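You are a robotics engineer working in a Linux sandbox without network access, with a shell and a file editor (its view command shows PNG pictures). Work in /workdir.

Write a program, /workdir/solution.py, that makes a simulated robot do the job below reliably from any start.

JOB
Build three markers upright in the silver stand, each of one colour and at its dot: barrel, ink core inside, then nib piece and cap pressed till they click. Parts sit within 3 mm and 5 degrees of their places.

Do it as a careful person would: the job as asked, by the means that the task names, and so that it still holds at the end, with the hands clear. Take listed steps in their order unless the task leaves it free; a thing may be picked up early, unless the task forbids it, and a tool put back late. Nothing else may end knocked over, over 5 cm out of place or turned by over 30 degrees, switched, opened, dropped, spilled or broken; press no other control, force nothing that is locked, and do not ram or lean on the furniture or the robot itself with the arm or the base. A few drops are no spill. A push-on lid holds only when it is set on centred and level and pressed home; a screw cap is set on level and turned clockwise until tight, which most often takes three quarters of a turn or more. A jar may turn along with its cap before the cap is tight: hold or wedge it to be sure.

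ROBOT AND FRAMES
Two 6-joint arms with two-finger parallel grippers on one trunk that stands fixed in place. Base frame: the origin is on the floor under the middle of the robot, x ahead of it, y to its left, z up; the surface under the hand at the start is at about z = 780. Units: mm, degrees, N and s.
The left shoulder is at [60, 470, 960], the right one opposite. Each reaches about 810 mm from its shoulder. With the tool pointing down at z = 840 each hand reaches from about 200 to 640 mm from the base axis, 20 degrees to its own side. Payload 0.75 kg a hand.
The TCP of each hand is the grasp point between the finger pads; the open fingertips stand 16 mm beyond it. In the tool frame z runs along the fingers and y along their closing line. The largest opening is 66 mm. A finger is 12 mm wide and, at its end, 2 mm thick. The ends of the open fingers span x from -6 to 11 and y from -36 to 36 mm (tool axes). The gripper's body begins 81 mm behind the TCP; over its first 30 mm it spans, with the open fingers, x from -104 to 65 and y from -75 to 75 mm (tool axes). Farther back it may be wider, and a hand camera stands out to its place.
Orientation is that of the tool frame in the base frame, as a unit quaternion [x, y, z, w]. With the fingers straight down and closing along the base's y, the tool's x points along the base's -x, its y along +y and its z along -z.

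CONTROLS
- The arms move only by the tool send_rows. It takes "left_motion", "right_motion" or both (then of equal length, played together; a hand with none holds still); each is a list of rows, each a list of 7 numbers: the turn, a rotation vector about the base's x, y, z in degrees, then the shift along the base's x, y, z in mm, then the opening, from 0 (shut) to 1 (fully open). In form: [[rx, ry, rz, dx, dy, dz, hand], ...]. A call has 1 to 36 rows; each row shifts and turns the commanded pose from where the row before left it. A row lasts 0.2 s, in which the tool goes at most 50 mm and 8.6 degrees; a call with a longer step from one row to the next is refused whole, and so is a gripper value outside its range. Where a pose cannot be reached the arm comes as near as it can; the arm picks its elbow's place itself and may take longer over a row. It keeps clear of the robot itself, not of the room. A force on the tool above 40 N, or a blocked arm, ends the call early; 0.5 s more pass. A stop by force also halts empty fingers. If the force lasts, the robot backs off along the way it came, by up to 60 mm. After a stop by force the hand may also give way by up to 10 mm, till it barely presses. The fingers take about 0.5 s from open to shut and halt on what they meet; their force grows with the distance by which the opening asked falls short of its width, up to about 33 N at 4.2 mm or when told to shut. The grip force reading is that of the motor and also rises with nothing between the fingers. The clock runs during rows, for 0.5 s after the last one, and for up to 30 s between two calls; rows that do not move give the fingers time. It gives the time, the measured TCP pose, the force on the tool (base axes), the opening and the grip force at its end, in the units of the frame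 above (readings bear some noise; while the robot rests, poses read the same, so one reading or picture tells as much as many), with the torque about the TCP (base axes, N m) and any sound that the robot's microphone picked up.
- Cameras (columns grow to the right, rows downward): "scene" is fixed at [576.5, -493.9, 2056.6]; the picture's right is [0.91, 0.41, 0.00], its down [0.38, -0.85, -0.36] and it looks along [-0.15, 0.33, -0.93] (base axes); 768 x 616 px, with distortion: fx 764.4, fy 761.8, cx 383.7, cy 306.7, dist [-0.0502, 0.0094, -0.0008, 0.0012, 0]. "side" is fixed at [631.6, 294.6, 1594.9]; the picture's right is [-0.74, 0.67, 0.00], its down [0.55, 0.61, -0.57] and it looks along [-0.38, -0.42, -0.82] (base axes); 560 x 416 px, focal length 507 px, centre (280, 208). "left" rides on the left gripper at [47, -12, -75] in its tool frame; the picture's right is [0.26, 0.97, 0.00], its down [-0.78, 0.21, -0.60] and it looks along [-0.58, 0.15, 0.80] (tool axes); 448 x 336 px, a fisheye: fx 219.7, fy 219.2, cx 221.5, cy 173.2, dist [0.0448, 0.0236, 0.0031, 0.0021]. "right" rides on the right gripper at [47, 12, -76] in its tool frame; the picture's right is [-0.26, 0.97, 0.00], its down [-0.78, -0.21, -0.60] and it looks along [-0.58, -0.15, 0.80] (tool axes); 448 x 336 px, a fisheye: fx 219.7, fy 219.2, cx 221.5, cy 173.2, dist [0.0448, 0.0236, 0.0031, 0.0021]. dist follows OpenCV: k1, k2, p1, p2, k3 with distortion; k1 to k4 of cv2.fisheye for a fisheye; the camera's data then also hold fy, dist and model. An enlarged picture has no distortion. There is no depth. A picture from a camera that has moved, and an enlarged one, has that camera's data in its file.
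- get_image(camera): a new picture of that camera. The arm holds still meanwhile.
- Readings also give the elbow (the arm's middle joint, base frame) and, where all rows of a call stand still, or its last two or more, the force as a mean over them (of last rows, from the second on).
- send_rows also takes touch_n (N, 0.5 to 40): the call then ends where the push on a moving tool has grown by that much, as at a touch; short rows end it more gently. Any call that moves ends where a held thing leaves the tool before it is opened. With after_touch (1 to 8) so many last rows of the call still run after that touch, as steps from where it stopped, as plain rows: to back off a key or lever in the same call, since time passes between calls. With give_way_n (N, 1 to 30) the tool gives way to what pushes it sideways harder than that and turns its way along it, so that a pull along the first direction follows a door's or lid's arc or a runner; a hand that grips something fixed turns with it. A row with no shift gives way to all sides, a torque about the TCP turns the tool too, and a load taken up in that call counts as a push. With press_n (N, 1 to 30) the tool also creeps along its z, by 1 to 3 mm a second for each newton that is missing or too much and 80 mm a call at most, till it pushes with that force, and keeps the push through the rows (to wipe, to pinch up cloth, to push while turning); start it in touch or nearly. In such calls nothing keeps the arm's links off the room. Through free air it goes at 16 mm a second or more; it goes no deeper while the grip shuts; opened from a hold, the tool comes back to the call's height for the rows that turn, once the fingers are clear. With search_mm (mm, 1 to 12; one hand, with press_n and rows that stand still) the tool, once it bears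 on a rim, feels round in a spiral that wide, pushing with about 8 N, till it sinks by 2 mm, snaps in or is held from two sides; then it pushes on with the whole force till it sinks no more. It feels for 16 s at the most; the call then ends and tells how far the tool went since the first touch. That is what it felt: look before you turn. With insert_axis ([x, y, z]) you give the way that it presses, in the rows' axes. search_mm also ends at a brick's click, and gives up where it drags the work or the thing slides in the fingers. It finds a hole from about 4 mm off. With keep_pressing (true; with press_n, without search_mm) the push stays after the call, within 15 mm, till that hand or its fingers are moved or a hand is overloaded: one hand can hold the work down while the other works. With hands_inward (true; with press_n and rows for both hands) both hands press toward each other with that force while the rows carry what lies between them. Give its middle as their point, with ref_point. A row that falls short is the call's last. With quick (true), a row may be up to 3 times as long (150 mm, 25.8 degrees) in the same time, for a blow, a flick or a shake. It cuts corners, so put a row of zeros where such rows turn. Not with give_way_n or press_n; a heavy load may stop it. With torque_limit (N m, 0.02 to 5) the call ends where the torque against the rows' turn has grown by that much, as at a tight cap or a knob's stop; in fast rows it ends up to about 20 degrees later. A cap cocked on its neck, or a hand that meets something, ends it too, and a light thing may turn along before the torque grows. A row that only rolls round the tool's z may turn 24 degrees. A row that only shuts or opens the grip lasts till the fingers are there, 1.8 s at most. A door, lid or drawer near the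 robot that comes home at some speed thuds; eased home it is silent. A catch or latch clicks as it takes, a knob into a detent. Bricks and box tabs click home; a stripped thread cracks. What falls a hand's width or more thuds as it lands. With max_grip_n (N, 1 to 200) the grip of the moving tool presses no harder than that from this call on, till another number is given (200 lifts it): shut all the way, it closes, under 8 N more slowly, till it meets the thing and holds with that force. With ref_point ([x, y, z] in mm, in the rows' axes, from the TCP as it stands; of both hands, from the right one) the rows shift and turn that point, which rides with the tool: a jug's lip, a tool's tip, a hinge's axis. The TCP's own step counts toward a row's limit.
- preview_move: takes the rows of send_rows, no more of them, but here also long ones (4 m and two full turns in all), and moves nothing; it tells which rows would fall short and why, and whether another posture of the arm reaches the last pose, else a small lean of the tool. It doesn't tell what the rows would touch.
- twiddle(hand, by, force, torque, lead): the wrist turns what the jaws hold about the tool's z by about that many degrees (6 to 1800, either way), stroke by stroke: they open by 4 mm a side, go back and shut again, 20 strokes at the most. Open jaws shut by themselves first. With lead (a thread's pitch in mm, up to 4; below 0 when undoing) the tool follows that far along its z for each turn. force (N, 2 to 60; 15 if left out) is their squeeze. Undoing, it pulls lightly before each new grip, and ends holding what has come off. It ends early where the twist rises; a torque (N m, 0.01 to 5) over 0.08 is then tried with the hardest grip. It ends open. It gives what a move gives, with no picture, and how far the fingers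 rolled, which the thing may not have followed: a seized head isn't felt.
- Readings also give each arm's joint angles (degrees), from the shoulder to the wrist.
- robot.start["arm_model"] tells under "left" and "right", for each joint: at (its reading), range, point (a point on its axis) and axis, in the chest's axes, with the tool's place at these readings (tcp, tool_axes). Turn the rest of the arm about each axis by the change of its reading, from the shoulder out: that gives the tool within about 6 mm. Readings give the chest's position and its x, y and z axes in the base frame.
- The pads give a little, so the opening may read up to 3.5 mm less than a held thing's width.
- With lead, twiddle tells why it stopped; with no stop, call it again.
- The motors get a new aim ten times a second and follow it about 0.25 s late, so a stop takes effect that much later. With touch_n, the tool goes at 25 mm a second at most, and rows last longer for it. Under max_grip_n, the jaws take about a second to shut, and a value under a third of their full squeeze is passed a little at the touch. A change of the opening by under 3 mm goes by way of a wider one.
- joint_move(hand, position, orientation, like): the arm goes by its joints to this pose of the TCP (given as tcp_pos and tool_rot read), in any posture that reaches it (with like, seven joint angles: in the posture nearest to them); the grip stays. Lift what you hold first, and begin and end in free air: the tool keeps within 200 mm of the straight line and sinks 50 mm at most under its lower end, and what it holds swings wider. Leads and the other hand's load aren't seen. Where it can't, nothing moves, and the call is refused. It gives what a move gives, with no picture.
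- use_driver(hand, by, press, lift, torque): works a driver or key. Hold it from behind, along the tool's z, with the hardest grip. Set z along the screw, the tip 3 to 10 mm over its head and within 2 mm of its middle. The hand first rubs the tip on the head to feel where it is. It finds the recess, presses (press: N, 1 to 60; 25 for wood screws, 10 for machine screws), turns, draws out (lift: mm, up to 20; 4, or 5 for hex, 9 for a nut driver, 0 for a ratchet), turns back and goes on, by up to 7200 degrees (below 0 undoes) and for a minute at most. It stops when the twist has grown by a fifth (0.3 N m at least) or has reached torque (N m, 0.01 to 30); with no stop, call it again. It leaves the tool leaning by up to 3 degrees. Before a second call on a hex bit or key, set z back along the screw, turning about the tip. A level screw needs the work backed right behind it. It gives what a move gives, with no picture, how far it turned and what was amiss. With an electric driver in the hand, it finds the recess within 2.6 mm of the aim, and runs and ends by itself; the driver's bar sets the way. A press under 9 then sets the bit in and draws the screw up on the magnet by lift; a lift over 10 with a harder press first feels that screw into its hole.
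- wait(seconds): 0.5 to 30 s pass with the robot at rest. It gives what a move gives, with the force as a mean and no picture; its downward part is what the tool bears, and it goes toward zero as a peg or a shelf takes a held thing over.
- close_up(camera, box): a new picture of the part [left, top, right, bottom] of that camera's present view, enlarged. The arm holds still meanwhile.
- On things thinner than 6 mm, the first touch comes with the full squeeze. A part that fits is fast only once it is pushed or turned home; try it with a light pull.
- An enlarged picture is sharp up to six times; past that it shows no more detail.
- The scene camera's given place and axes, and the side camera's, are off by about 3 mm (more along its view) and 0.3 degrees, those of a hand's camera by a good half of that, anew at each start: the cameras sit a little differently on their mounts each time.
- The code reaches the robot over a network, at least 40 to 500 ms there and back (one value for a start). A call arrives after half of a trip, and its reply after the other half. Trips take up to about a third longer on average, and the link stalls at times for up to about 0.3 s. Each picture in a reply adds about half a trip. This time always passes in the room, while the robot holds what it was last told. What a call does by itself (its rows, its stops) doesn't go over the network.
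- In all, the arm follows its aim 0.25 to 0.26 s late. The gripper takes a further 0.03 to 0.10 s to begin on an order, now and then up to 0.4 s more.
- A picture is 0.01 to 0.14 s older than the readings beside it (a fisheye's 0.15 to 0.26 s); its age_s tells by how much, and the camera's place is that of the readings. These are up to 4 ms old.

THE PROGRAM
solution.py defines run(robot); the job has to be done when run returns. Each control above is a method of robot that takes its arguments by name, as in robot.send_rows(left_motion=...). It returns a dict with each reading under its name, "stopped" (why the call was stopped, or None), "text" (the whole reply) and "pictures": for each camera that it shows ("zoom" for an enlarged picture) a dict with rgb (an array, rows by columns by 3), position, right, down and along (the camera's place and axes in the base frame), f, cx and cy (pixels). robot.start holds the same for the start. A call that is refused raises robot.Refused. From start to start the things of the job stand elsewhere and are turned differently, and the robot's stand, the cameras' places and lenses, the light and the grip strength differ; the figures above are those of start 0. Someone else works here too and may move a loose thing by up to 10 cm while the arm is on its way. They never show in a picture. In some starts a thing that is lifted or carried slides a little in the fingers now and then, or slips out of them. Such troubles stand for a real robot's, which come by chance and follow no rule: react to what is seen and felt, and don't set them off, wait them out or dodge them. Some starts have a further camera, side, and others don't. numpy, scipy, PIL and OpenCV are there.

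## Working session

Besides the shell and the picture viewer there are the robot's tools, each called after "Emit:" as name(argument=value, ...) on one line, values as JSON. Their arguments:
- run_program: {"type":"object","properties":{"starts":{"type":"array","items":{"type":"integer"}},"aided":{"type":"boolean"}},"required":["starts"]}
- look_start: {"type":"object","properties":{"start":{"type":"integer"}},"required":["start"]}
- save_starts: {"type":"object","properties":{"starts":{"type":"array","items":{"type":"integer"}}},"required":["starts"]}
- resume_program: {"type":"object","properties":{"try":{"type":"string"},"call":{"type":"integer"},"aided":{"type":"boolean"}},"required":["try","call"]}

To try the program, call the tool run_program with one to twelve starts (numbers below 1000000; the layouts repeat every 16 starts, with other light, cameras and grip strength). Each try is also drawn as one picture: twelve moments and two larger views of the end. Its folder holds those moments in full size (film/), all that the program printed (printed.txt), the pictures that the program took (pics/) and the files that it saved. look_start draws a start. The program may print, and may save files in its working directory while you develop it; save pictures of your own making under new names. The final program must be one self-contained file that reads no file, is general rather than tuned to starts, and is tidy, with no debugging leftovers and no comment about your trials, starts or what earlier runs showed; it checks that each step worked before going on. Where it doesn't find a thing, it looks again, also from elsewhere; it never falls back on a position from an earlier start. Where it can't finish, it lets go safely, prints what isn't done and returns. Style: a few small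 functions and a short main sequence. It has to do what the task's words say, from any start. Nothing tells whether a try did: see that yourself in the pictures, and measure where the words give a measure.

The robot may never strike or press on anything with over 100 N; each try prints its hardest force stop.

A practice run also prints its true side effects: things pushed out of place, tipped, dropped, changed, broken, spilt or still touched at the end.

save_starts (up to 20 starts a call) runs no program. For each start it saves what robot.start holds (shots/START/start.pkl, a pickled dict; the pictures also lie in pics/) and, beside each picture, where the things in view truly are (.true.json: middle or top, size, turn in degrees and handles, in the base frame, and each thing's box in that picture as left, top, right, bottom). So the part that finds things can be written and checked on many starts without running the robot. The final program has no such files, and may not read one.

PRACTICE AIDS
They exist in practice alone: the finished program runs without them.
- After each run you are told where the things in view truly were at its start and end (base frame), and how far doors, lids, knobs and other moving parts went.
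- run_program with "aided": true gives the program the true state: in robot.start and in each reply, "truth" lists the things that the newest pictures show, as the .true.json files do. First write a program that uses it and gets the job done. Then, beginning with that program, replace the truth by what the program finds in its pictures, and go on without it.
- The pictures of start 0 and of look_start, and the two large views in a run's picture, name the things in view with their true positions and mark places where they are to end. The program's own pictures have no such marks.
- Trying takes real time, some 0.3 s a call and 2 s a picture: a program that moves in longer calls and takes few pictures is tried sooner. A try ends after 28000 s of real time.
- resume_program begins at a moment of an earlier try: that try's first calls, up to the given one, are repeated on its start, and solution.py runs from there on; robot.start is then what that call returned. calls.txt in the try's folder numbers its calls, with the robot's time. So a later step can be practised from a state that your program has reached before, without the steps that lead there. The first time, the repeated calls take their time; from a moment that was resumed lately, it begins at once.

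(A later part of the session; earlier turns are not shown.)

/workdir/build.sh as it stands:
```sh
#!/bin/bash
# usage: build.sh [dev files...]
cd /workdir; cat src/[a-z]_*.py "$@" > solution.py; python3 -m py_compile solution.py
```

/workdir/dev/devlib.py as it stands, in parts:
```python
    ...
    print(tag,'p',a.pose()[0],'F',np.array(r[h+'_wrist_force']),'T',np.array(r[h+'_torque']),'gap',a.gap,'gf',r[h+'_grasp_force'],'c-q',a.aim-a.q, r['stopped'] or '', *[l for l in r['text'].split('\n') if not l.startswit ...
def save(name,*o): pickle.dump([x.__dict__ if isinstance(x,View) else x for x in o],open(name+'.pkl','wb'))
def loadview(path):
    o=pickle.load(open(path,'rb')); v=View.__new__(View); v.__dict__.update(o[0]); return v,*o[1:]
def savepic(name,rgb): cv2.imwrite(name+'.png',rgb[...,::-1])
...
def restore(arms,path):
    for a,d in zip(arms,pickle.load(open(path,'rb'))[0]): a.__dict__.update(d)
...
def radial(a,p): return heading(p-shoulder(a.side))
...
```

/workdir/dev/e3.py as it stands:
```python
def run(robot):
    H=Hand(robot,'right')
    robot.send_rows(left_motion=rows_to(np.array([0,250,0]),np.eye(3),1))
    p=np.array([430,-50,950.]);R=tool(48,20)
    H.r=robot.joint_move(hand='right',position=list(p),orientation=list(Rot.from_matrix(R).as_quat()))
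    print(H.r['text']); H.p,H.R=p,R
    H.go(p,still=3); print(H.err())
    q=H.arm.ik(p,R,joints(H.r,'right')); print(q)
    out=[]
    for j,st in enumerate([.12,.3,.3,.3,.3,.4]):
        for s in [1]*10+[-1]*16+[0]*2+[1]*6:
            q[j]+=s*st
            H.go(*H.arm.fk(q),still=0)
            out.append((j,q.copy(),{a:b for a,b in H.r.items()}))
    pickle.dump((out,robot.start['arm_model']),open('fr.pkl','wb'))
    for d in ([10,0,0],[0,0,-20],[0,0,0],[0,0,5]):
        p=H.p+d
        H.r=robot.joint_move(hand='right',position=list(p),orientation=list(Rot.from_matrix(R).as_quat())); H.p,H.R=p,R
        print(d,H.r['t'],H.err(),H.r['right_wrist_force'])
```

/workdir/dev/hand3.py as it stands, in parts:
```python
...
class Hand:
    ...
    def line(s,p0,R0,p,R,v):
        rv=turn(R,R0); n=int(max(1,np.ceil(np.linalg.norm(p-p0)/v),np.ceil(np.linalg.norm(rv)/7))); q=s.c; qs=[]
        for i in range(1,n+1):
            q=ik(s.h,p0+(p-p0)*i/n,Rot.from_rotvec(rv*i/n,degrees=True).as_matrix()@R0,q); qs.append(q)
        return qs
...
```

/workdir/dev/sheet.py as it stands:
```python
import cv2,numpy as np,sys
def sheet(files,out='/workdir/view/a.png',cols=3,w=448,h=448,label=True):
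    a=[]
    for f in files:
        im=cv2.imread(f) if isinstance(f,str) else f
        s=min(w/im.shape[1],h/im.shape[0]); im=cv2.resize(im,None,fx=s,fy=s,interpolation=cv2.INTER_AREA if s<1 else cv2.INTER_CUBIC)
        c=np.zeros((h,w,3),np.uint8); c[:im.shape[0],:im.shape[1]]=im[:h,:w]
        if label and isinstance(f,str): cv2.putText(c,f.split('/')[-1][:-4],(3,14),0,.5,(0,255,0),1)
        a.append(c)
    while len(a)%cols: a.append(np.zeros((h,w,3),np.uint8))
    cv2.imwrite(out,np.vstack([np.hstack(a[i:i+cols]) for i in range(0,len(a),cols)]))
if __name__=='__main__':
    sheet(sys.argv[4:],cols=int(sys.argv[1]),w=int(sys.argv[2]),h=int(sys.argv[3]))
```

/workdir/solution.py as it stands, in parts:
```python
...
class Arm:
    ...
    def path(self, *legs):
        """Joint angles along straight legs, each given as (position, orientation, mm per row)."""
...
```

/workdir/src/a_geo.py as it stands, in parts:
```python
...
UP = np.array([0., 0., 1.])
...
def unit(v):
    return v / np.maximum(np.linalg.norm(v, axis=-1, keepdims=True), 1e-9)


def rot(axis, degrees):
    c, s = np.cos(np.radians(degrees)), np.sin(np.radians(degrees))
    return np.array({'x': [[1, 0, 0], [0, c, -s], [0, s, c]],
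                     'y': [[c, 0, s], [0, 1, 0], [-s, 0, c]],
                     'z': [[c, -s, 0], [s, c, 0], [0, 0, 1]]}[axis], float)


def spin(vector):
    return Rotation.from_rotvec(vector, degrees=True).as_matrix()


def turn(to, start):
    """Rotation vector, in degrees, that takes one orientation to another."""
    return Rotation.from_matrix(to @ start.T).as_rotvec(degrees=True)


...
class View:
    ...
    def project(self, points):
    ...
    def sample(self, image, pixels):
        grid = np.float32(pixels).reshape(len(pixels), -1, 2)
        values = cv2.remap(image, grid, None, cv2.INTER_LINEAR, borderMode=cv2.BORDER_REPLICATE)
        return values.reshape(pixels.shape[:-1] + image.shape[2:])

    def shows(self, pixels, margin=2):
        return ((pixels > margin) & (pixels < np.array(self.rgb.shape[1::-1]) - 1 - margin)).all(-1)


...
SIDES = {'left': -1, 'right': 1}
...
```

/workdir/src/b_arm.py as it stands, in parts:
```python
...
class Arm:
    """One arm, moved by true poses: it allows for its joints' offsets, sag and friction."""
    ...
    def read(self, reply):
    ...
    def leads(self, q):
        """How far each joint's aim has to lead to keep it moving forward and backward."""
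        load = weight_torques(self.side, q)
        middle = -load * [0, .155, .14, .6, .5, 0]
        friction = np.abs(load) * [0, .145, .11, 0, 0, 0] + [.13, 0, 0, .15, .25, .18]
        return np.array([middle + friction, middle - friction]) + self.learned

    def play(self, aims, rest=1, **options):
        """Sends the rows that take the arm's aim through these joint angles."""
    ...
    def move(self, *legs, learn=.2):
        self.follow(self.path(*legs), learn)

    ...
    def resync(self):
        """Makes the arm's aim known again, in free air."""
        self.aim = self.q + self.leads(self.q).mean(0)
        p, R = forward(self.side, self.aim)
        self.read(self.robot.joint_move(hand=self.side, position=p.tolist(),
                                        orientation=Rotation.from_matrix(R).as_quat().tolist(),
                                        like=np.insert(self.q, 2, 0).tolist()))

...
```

View /workdir/view/a.png

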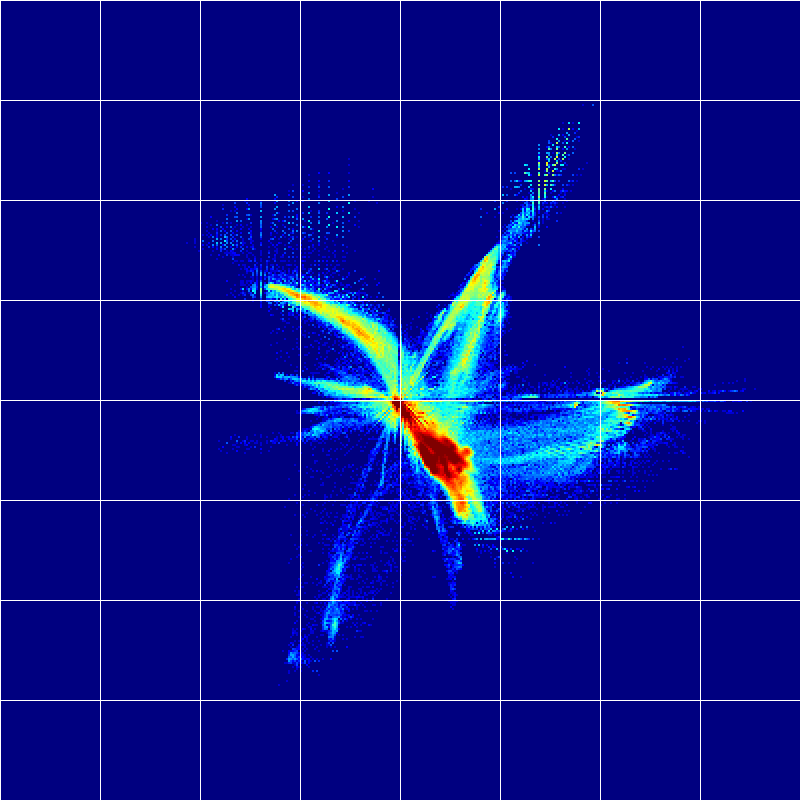

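```bash
cd /workdir/src
cat > d_parts.py <<'E'

# ------------------------------------------------------------------- parts

# Hue, its tolerance, and the saturations between which a colour begins, all in log chroma.
COLOURS = {'red': (-5, 28, .5, .75), 'purple': (55, 35, .15, .35), 'blue': (128, 37, .15, .35)}
NOTHING, TINTED, DARK, PALE, HIDDEN = range(5)
# Each kind as a stack of cones from its foot up: height and radius at both ends, and the surface.
SHAPES = {
    'barrel': [(0, 5.7, .8, 6.5, TINTED), (.8, 6.5, 47, 6.5, TINTED), (47, 6.5, 67, 6.5, PALE),
               (67, 6.5, 100, 6.5, TINTED)],
    'core': [(0, 3, 1, 4, TINTED), (1, 4, 77, 4, TINTED), (77, 4, 78, 3, TINTED)],
    'nib': [(0, 3.4, 1, 4.3, DARK), (1, 4.3, 10, 4.3, DARK), (10, 6.5, 14, 6.5, TINTED), (14, 5, 25, 5, DARK),
            (25, 5, 27, 3.5, DARK), (27, 2.2, 31, 2.1, TINTED), (31, 2.1, 37, .4, TINTED)],
    'cap': [(0, 7, 34.2, 7, TINTED), (34.2, 7, 35, 6.2, TINTED)],
}


def across(axis):
    """Two unit vectors square to the axis and to each other; the first is level."""
    first = unit(np.cross(UP if abs(axis[2]) < .99 else [0, 1, 0], axis))
    return np.array([first, np.cross(axis, first)])


class Part:
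    def __init__(self, kind, colour, foot, axis=UP):
        self.kind, self.colour, self.foot, self.axis = kind, colour, np.array(foot, float), axis
        self.length = SHAPES[kind][-1][2]
        self.radius = max(cone[1] for cone in SHAPES[kind])

    def at(self, height):
        return self.foot + np.multiply.outer(height, self.axis)

    def placed(self, foot, axis=None):
        return Part(self.kind, self.colour, foot, self.axis if axis is None else axis)

    def cones(self):
        """Each cone as the points of its two rims, with its surface."""
        angles = np.linspace(0, 2 * np.pi, 32, endpoint=False)
        rim = np.c_[np.cos(angles), np.sin(angles)] @ across(self.axis)
        return [(np.vstack([self.at(z0) + r0 * rim, self.at(z1) + r1 * rim]), surface)
                for z0, r0, z1, r1, surface in SHAPES[self.kind]]


def likeness(view, colour):
    """For each pixel, how much it looks like each kind of surface of a part of this colour."""
    if colour not in view.cache:
        rgb = cv2.GaussianBlur(np.float32(view.rgb), (0, 0), .8) + 6
        u, v = np.log(rgb[..., 0] / rgb[..., 1]), np.log(rgb[..., 2] / rgb[..., 1])
        hue, tolerance, faint, full = COLOURS[colour]
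        off_hue = np.abs(np.degrees(np.arctan2(v, u)) - hue)
        tinted = np.clip((tolerance - off_hue) / 12, 0, 1) * np.clip((np.hypot(u, v) - faint) / (full - faint), 0, 1)
        dark = np.clip((85 - rgb.max(2)) / 35, 0, 1) * (1 - tinted)
        view.cache[colour] = np.float32(np.dstack([0 * dark, tinted, dark, 1 - tinted - dark]))
    return view.cache[colour]


def outline(view, part, others=(), blinds=()):
    """Points of the part where the view should show an edge, their normals in it, and the surface inside."""
    cones = [(points, surface, owner) for owner in (part, *others) for points, surface in owner.cones()]
    cones.sort(key=lambda cone: -abs((cone[0].mean(0) - view.place) @ part.axis))
    cones += [(points, HIDDEN, None) for points in blinds]
    labels, edges = np.zeros(view.rgb.shape[:2], np.uint8), []
    for label, (points, surface, owner) in enumerate(cones, 1):
        pixels = np.clip(view.project(points), -2e4, 2e4)
        hull = cv2.convexHull(np.float32(pixels), returnPoints=False)[:, 0]
        cv2.fillConvexPoly(labels, np.int32(16 * pixels[hull]), label, shift=4)
        if owner is part:
            ring = points[np.r_[hull, hull[0]]]
            walk = np.r_[0, np.cumsum(np.linalg.norm(np.diff(ring, axis=0), axis=1))]
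            stops = np.arange(.4, walk[-1], .8)
            edges.append([[np.interp(stops + d, walk, c) for c in ring.T] for d in (0, .1)] + [[0 * stops + label] * 3])
    points, ahead, own = np.concatenate(edges, 2).transpose(0, 2, 1)
    pixels, own = view.project(points), own[:, 0].astype(int)
    normals = unit(view.project(ahead) - pixels)[:, ::-1] * [1, -1]
    sides = np.rint(pixels + 2 * np.array([-normals, normals])).astype(int)
    inner, outer = labels[tuple(np.clip(sides[..., ::-1], 0, np.array(labels.shape) - 1).transpose(2, 0, 1))]
    surfaces = np.array([NOTHING] + [cone[1] for cone in cones])
    keep = (view.shows(pixels, 4) & (inner <= own) & (outer < own) & (surfaces[outer] != surfaces[own]))
    return points[keep], normals[keep], surfaces[own[keep]]


def contrast(view, colour, pixels, normals, surfaces, reach):
    """How much the picture looks like the surface just inside these pixels, and just outside."""
    like = view.sample(likeness(view, colour), pixels + reach * np.array([-normals, normals]))
    return (like * np.eye(4)[surfaces]).sum(-1)


def pixels_per_mm(view, point):
    return view.lens[0, 0] / np.linalg.norm(point - view.place)


def slide(view, part, shifts, **scene):
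    """The part shifted to where its outline suits the picture best, and how well that is (up to 1)."""
    points, normals, surfaces = outline(view, part, **scene)
    if len(points) < 15:
        return part, 0.
    points, normals, surfaces = (a[::len(points) // 100 + 1] for a in (points, normals, surfaces))
    pixels = view.project(points + shifts[:, None])
    inner, outer = contrast(view, part.colour, pixels, normals[None], surfaces,
                            max(1.5, pixels_per_mm(view, part.foot)))
    weights = np.where(surfaces == TINTED, 1, .4)
    scores = ((inner - outer) * view.shows(pixels)) @ weights / weights.sum()
    return part.placed(part.foot + shifts[scores.argmax()]), scores.max()


def find_edges(view, part, width, **scene):
    """The outline's points and normals, with the pixel and strength of the edge seen near each."""
    points, normals, surfaces = outline(view, part, **scene)
    if len(points) < 15:
        return points[:0], normals[:0], normals[:0], surfaces[:0]
    steps = np.linspace(-1, 1, 25) * max(2.5, width * pixels_per_mm(view, part.foot))
    pixels = view.project(points) + steps[:, None, None] * normals
    image = cv2.GaussianBlur(np.float32(view.rgb), (0, 0), max(.7, steps[-1] / 12))
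    rise = np.linalg.norm(view.sample(image, pixels + normals) - view.sample(image, pixels - normals), axis=-1)
    inner, outer = contrast(view, part.colour, pixels, normals[None], surfaces, 2.5)
    best = np.clip((rise * (.1 + inner) * (1.1 - outer)).argmax(0), 2, 22)
    column = np.arange(len(points))
    best = np.clip(best + rise[best + np.array([[-1], [0], [1]]), column].argmax(0) - 1, 1, 23)
    before, peak, after = rise[best + np.array([[-1], [0], [1]]), column]
    fraction = np.clip((after - before) / np.maximum(4 * peak - 2 * before - 2 * after, 1e-6), -1, 1)
    strength = np.clip(peak / 25, 0, 1) * np.clip(inner - outer, 0, 1)[best, column] * (peak >= np.maximum(before, after))
    return points, normals, pixels[best, column] + (fraction * (steps[1] - steps[0]))[:, None] * normals, strength


def refine(view, part, freedom, pivot, widths=(2, 1.2, .7, .5, .5), **scene):
    """Fits the part to the picture's edges; gives it and the share of its outline that was found.

    Each row of freedom is a shift (mm) and a turn (degrees) about the height pivot by which the pose may be off.
    """
    start, amounts, share = part, np.zeros(len(freedom)), 0.
    centre = start.at(pivot)
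    for width in widths:
        points, normals, edges, strength = find_edges(view, part, width, **scene)
        if not len(points):
            return start, 0.
        scale = pixels_per_mm(view, centre)
        motions = freedom[:, None, :3] + np.cross(np.radians(freedom[:, None, 3:]), points - part.at(pivot))
        pixels = view.project(points)
        slopes = 100 * ((view.project(points + motions / 100) - pixels) * normals).sum(-1).T
        misses = ((edges - pixels) * normals).sum(-1)
        step, noise = 0 * amounts, max(.5, width * scale / 6)
        for spread in (4, 2, 1, 1):
            weights = strength / (noise ** 2 + ((misses - slopes @ step) / spread) ** 2) / 4
            step = np.linalg.solve(slopes.T * weights @ slopes + np.eye(len(step)), slopes.T * weights @ misses - amounts)
        amounts = amounts + step
        shift, twist = np.split(amounts @ freedom, 2)
        axis = spin(twist) @ start.axis
        part = start.placed(centre + shift - pivot * axis, axis)
        share = np.mean((strength > .2) & (np.abs(misses - slopes @ step) < max(1, .25 * scale)))
    return part, share


def loose(shift, tilt, axis=UP):
    """Freedom to shift along the base's axes and to tilt any way."""
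    return np.vstack([np.c_[np.diag(shift), np.zeros((3, 3))], np.c_[np.zeros((2, 3)), tilt * across(axis)]])


def grid(reach, step, first=(1, 0, 0), second=(0, 1, 0)):
    ticks = np.arange(-reach, reach + .01, step)
    return np.stack(np.meshgrid(ticks, ticks), -1).reshape(-1, 2) @ np.array([first, second], float)


def finger_blinds(pose, gap):
    """The two fingers as clouds of corners, a little larger than they are."""
    p, R = pose
    corners = np.array([[x, gap / 2 + y, z] for z, xs, ys in ((18, (-3, 12), (-.5, 4)), (-45, (-26, 27), (3, 27)))
                        for x in xs for y in ys])
    return [p + corners * [1, sign, 1] @ R.T for sign in (1, -1)]

E
sed -i 's/^        self.dist = np.array(picture.get.*/&\n        self.cache = {}/' a_geo.py
cd ..; cat >> dev/devlib.py <<'E'
def overlay(v,parts,scale=2,**scene):
    im=cv2.resize(v.rgb,None,fx=scale,fy=scale,interpolation=cv2.INTER_CUBIC)[...,::-1].copy()
    for p in parts:
        sc=dict(scene); sc['others']=[o for o in parts if o is not p]
        P,N,E,S=find_edges(v,p,.5,**sc)
        for u,e,s in zip(v.project(P),E,S):
            cv2.circle(im,tuple(np.int32((u+.5)*scale*16-8)),16,(0,255,0) if s>.2 and np.linalg.norm(u-e)<1 else (0,255,255) if s>.2 else (255,0,255),-1,cv2.LINE_AA,4)
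    for b in scene.get('blinds',()): cv2.polylines(im,[np.int32(cv2.convexHull(np.float32(v.project(b)*scale)))],True,(255,255,0))
    return im
def ps(p): return f'{p.colour} {p.kind} foot {p.foot} top {p.at(p.length)} lean {np.degrees(p.axis[:2])}'
E
sed -i 's/v.__dict__.update(o\[0\]); return/v.__dict__.update(o[0]); v.cache={}; return/; s/x.__dict__ if isinstance(x,View)/{**x.__dict__,"cache":{}} if isinstance(x,View)/' dev/devlib.py
./build.sh dev/devlib.py; cat > dev/t1.py <<'E'
import sys,time; sys.path[:0]=['/workdir','/workdir/dev']
from solution import *
from sheet import sheet
ims=[]
for n,foot,gap in (('v0',[507,116,791],33),('v1',[507,116,791],33),('v2',[505,118,791],12),('v3',[473,-55,833],12),('v4',[473,-55,833],12),('v5',[473,-55,833],66)):
    v,pose=loadview(f'/workdir/runs/014_start14/{n}.pkl'); sc=dict(blinds=finger_blinds(pose,gap))
    if n=='v5': sc=dict(blinds=finger_blinds(loadview(f'/workdir/runs/014_start14/v4.pkl')[1],12))
    if foot[2]==791: sc['blinds'].append(np.array([[x+505,y+118,z] for x in(-12,12) for y in(-12,12) for z in (791,813)]))
    t=time.time(); p,s=slide(v,Part('barrel','blue',foot),grid(10,1),**sc); t1=time.time()
    p2,q=refine(v,p,loose([3,3,3],3),50,**sc)
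    print(n,p.foot,round(s,2),ps(p2),round(q,2),round(t1-t,2),round(time.time()-t1,2)); ims.append(overlay(v,[p2],**sc))
sheet(ims,cols=3,w=660,h=660)
E
python3 dev/t1.py
```

```text
Traceback (most recent call last):
  File "/workdir/dev/t1.py", line 9, in <module>
    t=time.time(); p,s=slide(v,Part('barrel','blue',foot),grid(10,1),**sc); t1=time.time()
                       ~~~~~^^^^^^^^^^^^^^^^^^^^^^^^^^^^^^^^^^^^^^^^^^^^^^
  File "/workdir/solution.py", line 444, in slide
    inner, outer = contrast(view, part.colour, pixels, normals[None], surfaces,
                   ~~~~~~~~^^^^^^^^^^^^^^^^^^^^^^^^^^^^^^^^^^^^^^^^^^^^^^^^^^^^
  File "/workdir/solution.py", line 429, in contrast
    like = view.sample(likeness(view, colour), pixels + reach * np.array([-normals, normals]))
  File "/workdir/solution.py", line 81, in sample
    values = cv2.remap(image, grid, None, cv2.INTER_LINEAR, borderMode=cv2.BORDER_REPLICATE)
cv2.error: OpenCV(4.12.0) /io/opencv/modules/imgproc/src/imgwarp.cpp:1713: error: (-215:Assertion failed) dst.cols < SHRT_MAX && dst.rows < SHRT_MAX && src.cols < SHRT_MAX && src.rows < SHRT_MAX in function 'remap'
```

View /workdir/view/a.png

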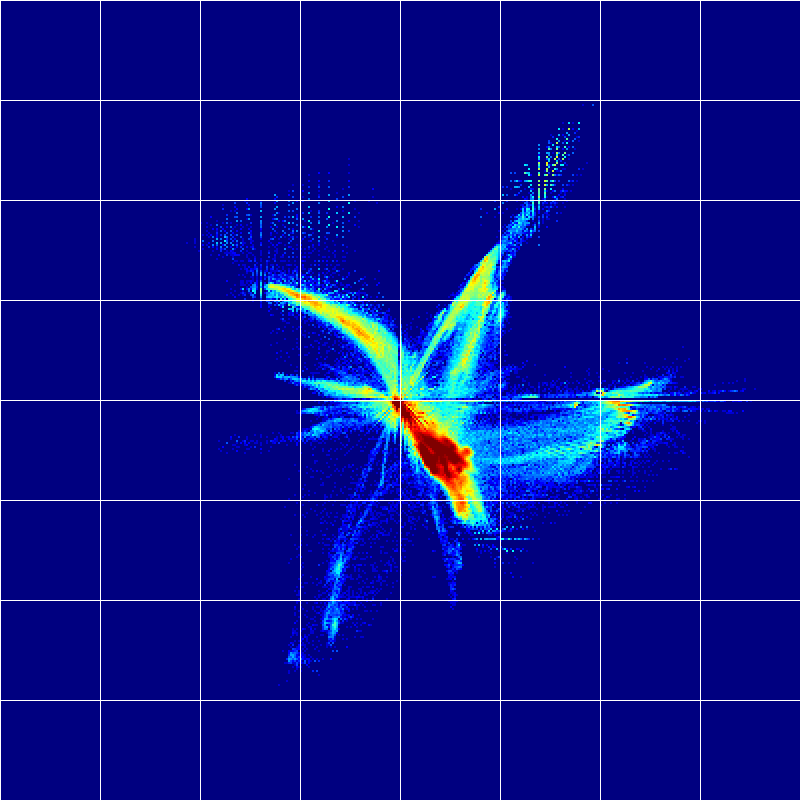

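```bash
cd /workdir; python3 - <<'E'
s=open('src/a_geo.py').read()
s=s.replace("reshape(len(pixels), -1, 2)","reshape(-1, pixels.shape[-2], 2)")
open('src/a_geo.py','w').write(s)
s=open('src/d_parts.py').read()
s=s.replace("def outline(view, part, others=(), blinds=()):","def outline(view, part, others=(), blinds=(), floor=0):")
s=s.replace("keep = (view.shows(pixels, 4) & (inner <= own) & (outer < own) & (surfaces[outer] != surfaces[own]))","keep = (view.shows(pixels, 4) & (points[:, 2] > floor) & (inner <= own) & (outer < own)\n            & (surfaces[outer] != surfaces[own]))")
open('src/d_parts.py','w').write(s)
s=open('dev/t1.py').read()
s=s.replace("sc['blinds'].append(np.array([[x+505,y+118,z] for x in(-12,12) for y in(-12,12) for z in (791,813)]))","sc['floor']=818")
open('dev/t1.py','w').write(s)
E
./build.sh dev/devlib.py; python3 dev/t1.py
```

```text
v0 [509. 116. 791.] 0.59 blue barrel foot [508.19 117.09 794.59] top [505.68 117.85 894.56] lean [-1.44  0.43] 0.34 0.04 0.04
v1 [511. 115. 791.] 0.6 blue barrel foot [508.65 116.55 795.44] top [504.95 118.09 895.36] lean [-2.12  0.88] 0.23 0.03 0.03
v2 [511. 114. 791.] 0.4 blue barrel foot [510.16 114.6  790.75] top [510.39 114.06 890.75] lean [ 0.13 -0.31] 0.14 0.03 0.02
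v3 [475. -57. 833.] 0.58 blue barrel foot [470.71 -52.76 833.03] top [475.47 -58.67 932.74] lean [ 2.72 -3.39] 0.33 0.03 0.03
v4 [475. -57. 833.] 0.5 blue barrel foot [471.66 -54.   829.83] top [479.19 -61.87 929.24] lean [ 4.31 -4.51] 0.53 0.02 0.02
v5 [469. -56. 833.] 0.79 blue barrel foot [471.71 -53.19 831.46] top [470.23 -56.24 931.4 ] lean [-0.85 -1.75] 0.53 0.03 0.03
```

View /workdir/view/a.png

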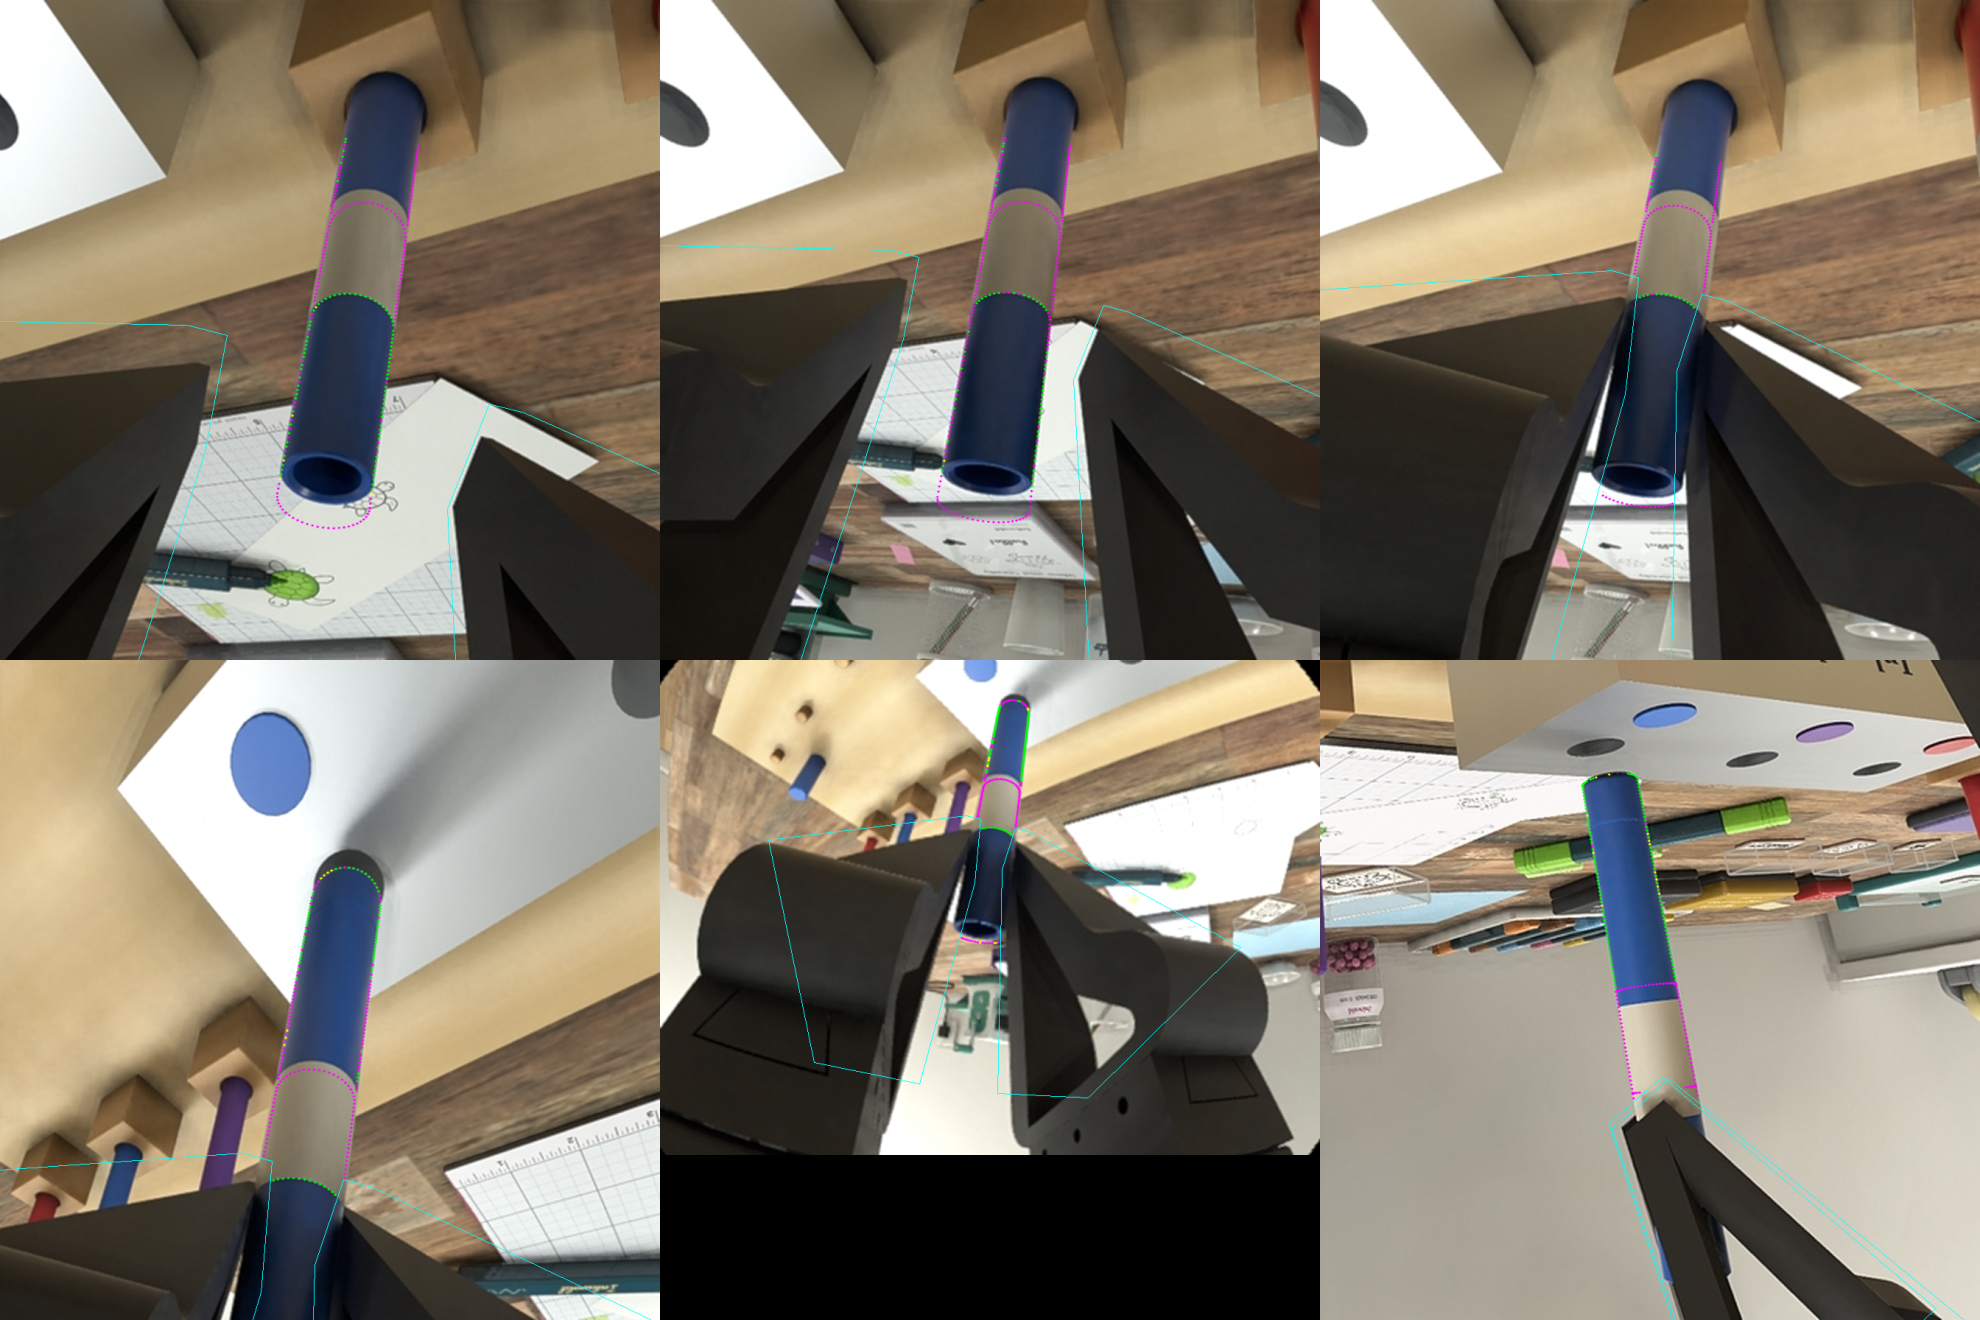

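```bash
cd /workdir; cat >> dev/devlib.py <<'E'
def unwrap(v,p,z0,z1,half=10,res=20,rad=0):
    """picture on the plane through the axis facing the camera (rad>0: on the cylinder)"""
    d=v.place-p.at((z0+z1)/2); n=unit(d-(d@p.axis)*p.axis); s=np.cross(p.axis,n)
    X,Z=np.meshgrid(np.arange(-half*res,half*res)/res,np.arange(z1*res,z0*res,-1)/res)
    P=p.at(Z)+X[...,None]*s+np.sqrt(np.maximum(rad**2-X**2,0))[...,None]*n
    im=cv2.remap(v.rgb,np.float32(v.project(P)),None,cv2.INTER_CUBIC)[...,::-1].copy()
    for z in range(z0,z1+1):
        y=(z1-z)*res; cv2.line(im,(0,y),(25 if z%5==0 else 10,y),(0,255,0)); 
        if z%5==0: cv2.putText(im,str(z),(26,y+4),0,.45,(0,255,0))
    for x in range(-half,half): cv2.line(im,((x+half)*res,0),((x+half)*res,20 if x%5==0 else 8),(0,255,0))
    return im
E
./build.sh dev/devlib.py; cat > dev/t2.py <<'E'
import sys,time; sys.path[:0]=['/workdir','/workdir/dev']
from solution import *
ims=[]
for n,foot in (('v0',[505,118,791]),('v1',[505,118,791]),('v5',[471.7,-53.2,831.5]),('v3',[471.7,-54.2,833])):
    v,pose=loadview(f'/workdir/runs/014_start14/{n}.pkl')
    ims.append(unwrap(v,Part('barrel','blue',foot,unit(np.array([-.015,-.03,1])) if n=='v5' else UP),-5,105,12,10,6.5))
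cv2.imwrite('/workdir/view/a.png',np.hstack(ims))
E
python3 dev/t2.py
```

```text
(no output)
```

View /workdir/view/a.png

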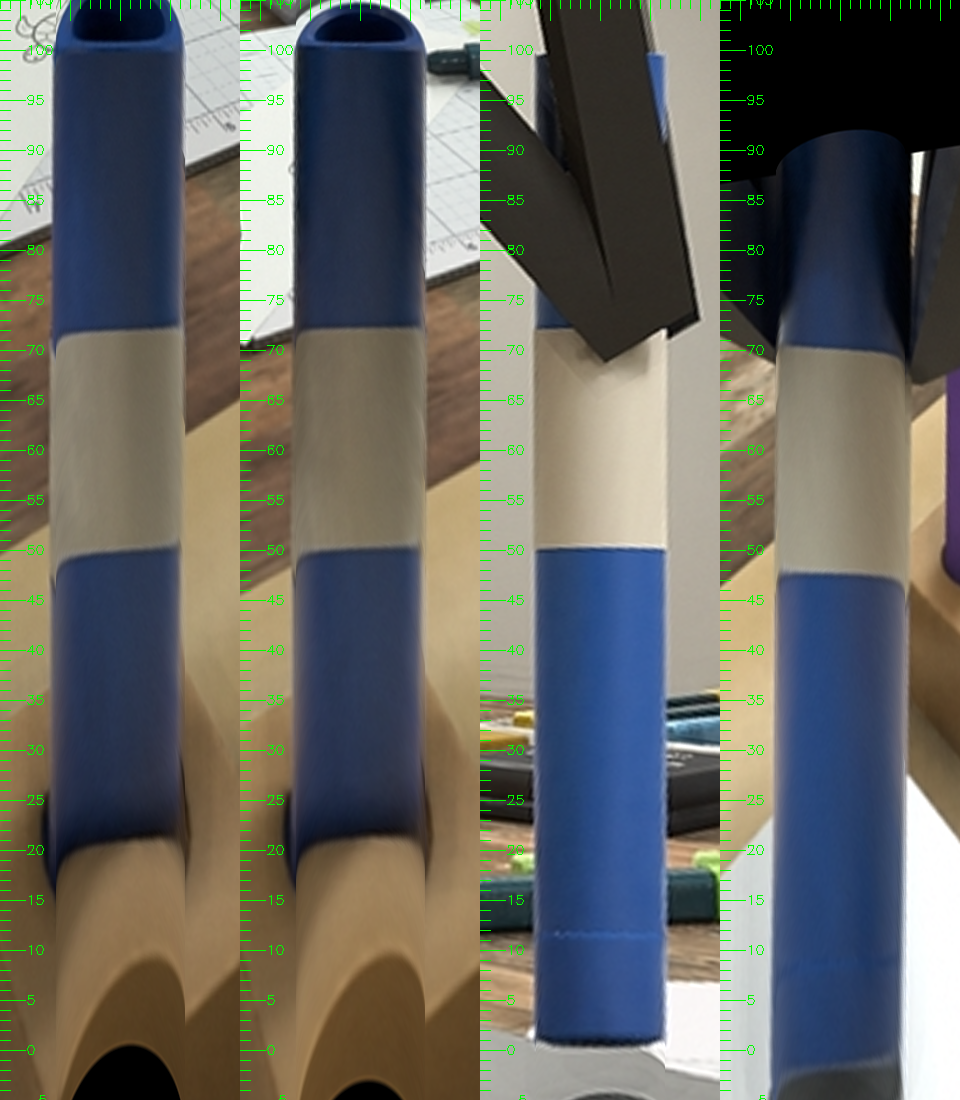

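```bash
cd /workdir; python3 - <<'E'
s=open('src/d_parts.py').read()
s=s.replace("""(.8, 6.5, 47, 6.5, TINTED), (47, 6.5, 67, 6.5, PALE),
               (67, 6.5""","""(.8, 6.5, 50, 6.5, TINTED), (50, 6.5, 72, 6.5, PALE),
               (72, 6.5""")
s=s.replace("NOTHING, TINTED, DARK, PALE, HIDDEN = range(5)","TINTED, DARK, PLAIN = range(3)").replace("PALE","PLAIN").replace("[NOTHING]","[PLAIN]").replace("HIDDEN","PLAIN")
s=s.replace("[0 * dark, tinted","[tinted").replace("np.eye(4)","np.eye(3)")
s=s.replace("""def contrast(view, colour, pixels, normals, surfaces, reach):
    \"\"\"How much the picture looks like the surface just inside these pixels, and just outside.\"\"\"
    like = view.sample(likeness(view, colour), pixels + reach * np.array([-normals, normals]))""","""def contrast(view, part, pixels, normals, surfaces):
    \"\"\"How much the picture looks like the surface just inside these pixels, and just outside.\"\"\"
    reach = max(1.5, pixels_per_mm(view, part.foot))
    like = view.sample(likeness(view, part.colour), pixels + reach * np.array([-normals, normals])[:, None])""")
s=s.replace("""contrast(view, part.colour, pixels, normals[None], surfaces,
                            max(1.5, pixels_per_mm(view, part.foot)))""","contrast(view, part, pixels, normals, surfaces)")
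s=s.replace("contrast(view, part.colour, pixels, normals[None], surfaces, 2.5)","contrast(view, part, pixels, normals, surfaces)")
open('src/d_parts.py','w').write(s)
E
./build.sh dev/devlib.py; python3 dev/t1.py
```

```text
v0 [506. 118. 791.] 0.71 blue barrel foot [505.3  119.02 791.06] top [505.08 118.15 891.06] lean [-0.12 -0.5 ] 0.71 0.05 0.03
v1 [505. 118. 791.] 0.58 blue barrel foot [505.2  118.59 791.29] top [504.92 118.08 891.29] lean [-0.16 -0.29] 0.52 0.03 0.03
v2 [505. 117. 791.] 0.58 blue barrel foot [505.07 118.92 791.58] top [503.93 117.32 891.56] lean [-0.65 -0.92] 0.54 0.03 0.02
v3 [471. -53. 833.] 0.61 blue barrel foot [471.16 -53.2  832.08] top [470.24 -53.85 932.07] lean [-0.53 -0.37] 0.66 0.02 0.02
v4 [471. -53. 833.] 0.5 blue barrel foot [471.46 -53.79 831.  ] top [470.59 -54.94 930.99] lean [-0.5  -0.66] 0.4 0.02 0.02
v5 [468. -57. 833.] 0.88 blue barrel foot [471.03 -53.87 831.65] top [470.43 -55.9  931.63] lean [-0.35 -1.17] 0.93 0.03 0.02
```

```bash
cd /workdir
cat > dev/e11.py <<'E'
def run(robot):
    arms=L,Rr=[Arm(robot,h) for h in SIDES]; restore(arms,'/workdir/runs/012_start14/arms.pkl')
    for a in arms: a.read(robot.start)
    a=L; a.opening=0; a.resync()
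    p,R=a.pose(); a.move((p+30*UP,R,5),(p+15*UP,R,3)); q0=a.q; a.play([a.q+a.leads(a.q).mean(0)*[1,0,1,1,1,1]+(a.aim-a.q)*[0,1,0,0,0,0]]); log=[]
    for sg,n in ((1,25),(-1,40),(1,25)):
        for i in range(n):
            a.play([a.aim+sg*np.array([.025,0,.05,.04,.04,.04])]); log.append(np.r_[a.aim-q0,a.q-q0])
    log=np.array(log)
    for j in range(6):
        print('joint',j,'leads',a.leads(a.q)[:,j]); d=np.diff(log[:,6+j]); 
        print(' '.join(f'{i}:{d[i]:+.2f}({log[i+1,j]-log[i+1,6+j]:+.2f})' for i in np.flatnonzero(np.abs(d)>.035)))
E
./build.sh dev/devlib.py dev/e11.py
```

```text
(no output)
```

Emit:
resume_program(try="014_start14", call=59)

```text
start 14: the program ran to its end; ended at 213 s after 93 calls; force stops 0; side effects: refill blue barrel is still touched; picture: runs/016_start14/film.png
truly, at the start (base frame, mm): red marker barrel middle [505.0, 170.0, 841.0], turned -90.0 degrees; red ink core middle [505.0, -222.0, 830.0], turned -90.0 degrees; purple marker barrel middle [505.0, 222.0, 841.0], turned -90.0 degrees; purple ink core middle [505.0, -118.0, 830.0], turned -90.0 degrees; blue marker barrel middle [505.0, 118.0, 841.0], turned -90.0 degrees; blue ink core middle [505.0, -170.0, 830.0], turned -90.0 degrees; red nib piece middle [375.0, 273.0, 798.0], turned 95.0 degrees; red marker cap middle [401.0, -57.0, 808.0], turned -42.0 degrees; purple nib piece middle [412.0, 63.0, 809.0], turned 11.0 degrees; purple marker cap middle [341.0, -139.0, 798.0], turned 33.0 degrees; blue nib piece middle [446.0, 160.0, 809.0], turned -58.0 degrees; blue marker cap middle [432.0, -205.0, 808.0], turned -148.0 degrees; marker stand middle [465.0, 0.0, 808.0], turned -90.0 degrees; marker parts board middle [450.0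, 0.0, 796.0], turned -90.0 degrees; dark green fine tip cap middle [659.0, 222.0, 787.0], turned 54.0 degrees; light green marker middle [676.0, -96.0, 790.0], turned 157.0 degrees
truly, at the end (base frame, mm): red marker barrel middle [505.0, 170.0, 841.0], turned -90.0 degrees; red ink core middle [505.0, -222.0, 830.0], turned -90.0 degrees; purple marker barrel middle [505.0, 222.0, 841.0], turned -90.0 degrees; purple ink core middle [505.0, -118.0, 830.0], turned -90.0 degrees; blue marker barrel middle [470.0, -59.0, 917.0], turned -103.0 degrees; blue ink core middle [505.0, -170.0, 830.0], turned -90.0 degrees; red nib piece middle [375.0, 273.0, 798.0], turned 95.0 degrees; red marker cap middle [401.0, -57.0, 808.0], turned -42.0 degrees; purple nib piece middle [412.0, 63.0, 809.0], turned 11.0 degrees; purple marker cap middle [341.0, -139.0, 798.0], turned 33.0 degrees; blue nib piece middle [446.0, 160.0, 809.0], turned -58.0 degrees; blue marker cap middle [432.0, -205.0, 808.0], turned -148.0 degrees; marker stand middle [465.0, 0.0, 808.0], turned -90.0 degrees; marker parts board middle [450.0, 0.0, 796.0], turned -90.0 degrees; light green marker middle [676.0, -96.0, 790.0], turned 157.0 degrees; grid paper pad middle [696.0, -8.0, 782.0], turned -92.0 degrees
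-1.80) 67:-0.04(-1.73) 73:-0.06(-1.66)
joint 2 leads [-0.13 -1.1 ]
0:+0.41(-0.00) 1:+0.43(-0.38) 4:+0.41(-0.62) 5:-0.20(-0.36) 7:+0.32(-0.56) 8:+0.07(-0.59) 9:-0.59(+0.06) 10:-0.04(+0.15) 12:+0.19(+0.08) 13:+0.09(+0.04) 14:+0.17(-0.08) 16:+0.32(-0.30) 19:+0.07(-0.23) 20:+0.21(-0.39) 21:-0.36(+0.02) 22:-0.12(+0.18) 23:+0.09(+0.15) 26:-0.40(+0.40) 27:+0.04(+0.31) 29:-0.08(+0.31) 30:-0.09(+0.34) 31:+0.36(-0.07) 32:+0.18(-0.31) 35:-0.29(-0.20) 36:-0.73(+0.49) 37:+0.09(+0.35) 39:+0.20(+0.05) 40:+0.07(-0.08) 43:-0.26(+0.02) 48:-0.09(-0.09) 49:-0.20(+0.06) 51:-0.25(+0.19) 52:-0.08(+0.22) 53:+0.06(+0.11) 54:+0.05(+0.01) 55:+0.04(-0.08) 56:+0.32(-0.46) 59:-0.19(-0.41) 62:+0.07(-0.59) 64:-0.07(-0.52) 66:+0.30(-0.72) 67:+0.28(-0.96) 68:-0.11(-0.80) 70:-0.05(-0.62) 71:+0.06(-0.63) 73:+0.21(-0.74) 74:+0.20(-0.89) 77:+0.23(-0.97) 78:-0.05(-0.88) 79:-0.08(-0.74) 81:-0.14(-0.51) 83:-0.07(-0.32) 87:-0.04(-0.10) 88:+0.16(-0.21)
joint 3 leads [ 0.15 -0.15]
1:+0.22(+0.11) 4:+0.18(+0.04) 5:+0.09(-0.00) 7:-0.06(+0.15) 13:+0.49(-0.11) 21:+0.10(+0.12) 26:+0.08(-0.02) 30:-0.21(+0.02) 32:-0.05(-0.03) 35:-0.18(+0.00) 36:-0.13(+0.09) 37:-0.08(+0.12) 39:-0.12(+0.17) 43:-0.08(+0.11) 46:-0.17(+0.17) 49:-0.20(+0.26) 52:-0.22(+0.35) 54:+0.18(+0.07) 56:-0.20(+0.19) 61:-0.22(+0.20) 67:-0.10(+0.35) 68:+0.20(+0.19) 72:+0.12(+0.23) 74:+0.10(+0.22) 75:+0.20(+0.07) 81:+0.28(+0.05) 83:+0.04(+0.09) 86:+0.34(-0.10)
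joint 4 leads [ 0.03 -0.42]
0:-0.37(-0.20) 1:-0.20(+0.04) 5:+0.22(+0.01) 7:-0.07(+0.17) 9:+0.83(-0.55) 14:-0.15(-0.21) 16:-0.18(+0.04) 20:-0.06(+0.30) 21:+0.80(-0.46) 22:+0.11(-0.54) 26:+0.18(-0.79) 27:-0.06(-0.77) 29:+0.04(-0.86) 31:-0.90(-0.02) 35:+0.31(-0.48) 36:+0.26(-0.78) 37:-0.19(-0.63) 39:-0.28(-0.43) 43:+0.12(-0.68) 44:-0.22(-0.51) 49:+0.11(-0.82) 50:-0.08(-0.78) 51:+0.04(-0.86) 52:-0.08(-0.82) 53:-0.05(-0.81) 54:-0.47(-0.38) 55:-0.04(-0.37) 56:-0.36(-0.06) 59:+0.12(-0.29) 61:-0.15(-0.20) 62:-0.04(-0.20) 66:-0.21(+0.04) 67:-0.20(+0.27) 68:+0.28(+0.03) 75:+0.05(+0.29) 77:+0.12(+0.26) 78:+0.05(+0.24) 81:+0.58(-0.19) 88:+0.05(+0.03)
joint 5 leads [ 0.18 -0.18]
2:-0.04(+0.17) 4:+0.21(+0.04) 9:+0.10(+0.13) 10:+0.08(+0.08) 16:+0.09(+0.22) 18:+0.10(+0.20) 21:+0.18(+0.13) 34:-0.09(-0.16) 36:-0.05(-0.20) 37:+0.04(-0.27) 39:-0.13(-0.22) 41:+0.04(-0.33) 43:-0.12(-0.29) 45:-0.10(-0.26) 47:-0.08(-0.26) 52:-0.08(-0.37) 54:-0.20(-0.23) 58:-0.11(-0.28) 59:-0.10(-0.22) 62:-0.07(-0.27) 73:+0.09(-0.00) 77:+0.08(+0.08) 80:+0.08(+0.11) 81:+0.04(+0.11) 85:+0.05(+0.22) 87:+0.12(+0.15) 88:+0.18(+0.02)
```

```bash
cd /workdir; head -4 runs/016_start14/printed.txt; ls runs/016_start14
```

```text
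joint 0 leads [ 0.13 -0.13]
4:+0.12(+0.01) 9:+0.05(+0.04) 16:+0.07(+0.06) 18:+0.10(+0.00) 21:+0.09(-0.03) 34:-0.05(-0.19) 36:-0.05(-0.19) 39:-0.08(-0.17) 43:-0.05(-0.18) 45:-0.11(-0.11) 49:-0.04(-0.14) 53:-0.04(-0.16) 54:-0.09(-0.09) 56:-0.07(-0.06) 59:-0.07(-0.05) 60:-0.04(-0.03) 73:+0.06(+0.08) 74:+0.04(+0.06) 80:+0.04(+0.13) 85:+0.06(+0.14) 87:+0.09(+0.11) 88:+0.10(+0.03)
joint 1 leads [-0.1  -3.09]
1:-0.05(-2.93) 3:-0.04(-2.86) 4:-0.05(-2.80) 7:-0.08(-2.68) 8:-0.06(-2.63) 11:-0.04(-2.56) 13:-0.09(-2.47) 16:-0.05(-2.43) 17:-0.04(-2.40) 19:-0.05(-2.37) 20:-0.05(-2.32) 22:-0.04(-2.26) 26:-0.04(-2.22) 31:-0.06(-2.14) 39:-0.05(-2.02) 43:+0.05(-2.00) 53:-0.05(-1.89) 59:-0.04(-1.80) 61:+0.05(-1.84) 62:-0.04(-1.80) 67:-0.04(-1.73) 73:-0.06(-1.66)
calls.txt
film
film.png
pics
printed.txt
solution.py
```

```bash
cd /workdir; cat > dev/e11.py <<'E'
def run(robot):
    arms=L,Rr=[Arm(robot,h) for h in SIDES]; restore(arms,'/workdir/runs/012_start14/arms.pkl')
    for a in arms: a.read(robot.start)
    a=L; a.opening=0; a.resync()
    p,R=a.pose(); a.move((p+30*UP,R,5),(p+15*UP,R,3)); q0=a.q; a.play([a.q+a.leads(a.q).mean(0)]); p0,R0=a.read_pose; A=rot('z',-radial(a,p))
    def pr(t): print(t,np.delete(a.reply['left_joint angles'],2),a.q-q0,A@(a.read_pose[0]-p0),A@turn(a.read_pose[1],R0))
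    for i in range(8): a.play([]); pr('still')
    for i in range(4): a.read(robot.wait(seconds=1)); pr('wait ')
    for i in range(14): a.play([a.aim+np.array([0,0,0,0,.04,0])]); pr('pitch')
    for i in range(8): a.play([a.aim+np.array([.025,0,0,0,0,0])]); pr('j1   ')
E
./build.sh dev/devlib.py dev/e11.py
```

```text
(no output)
```

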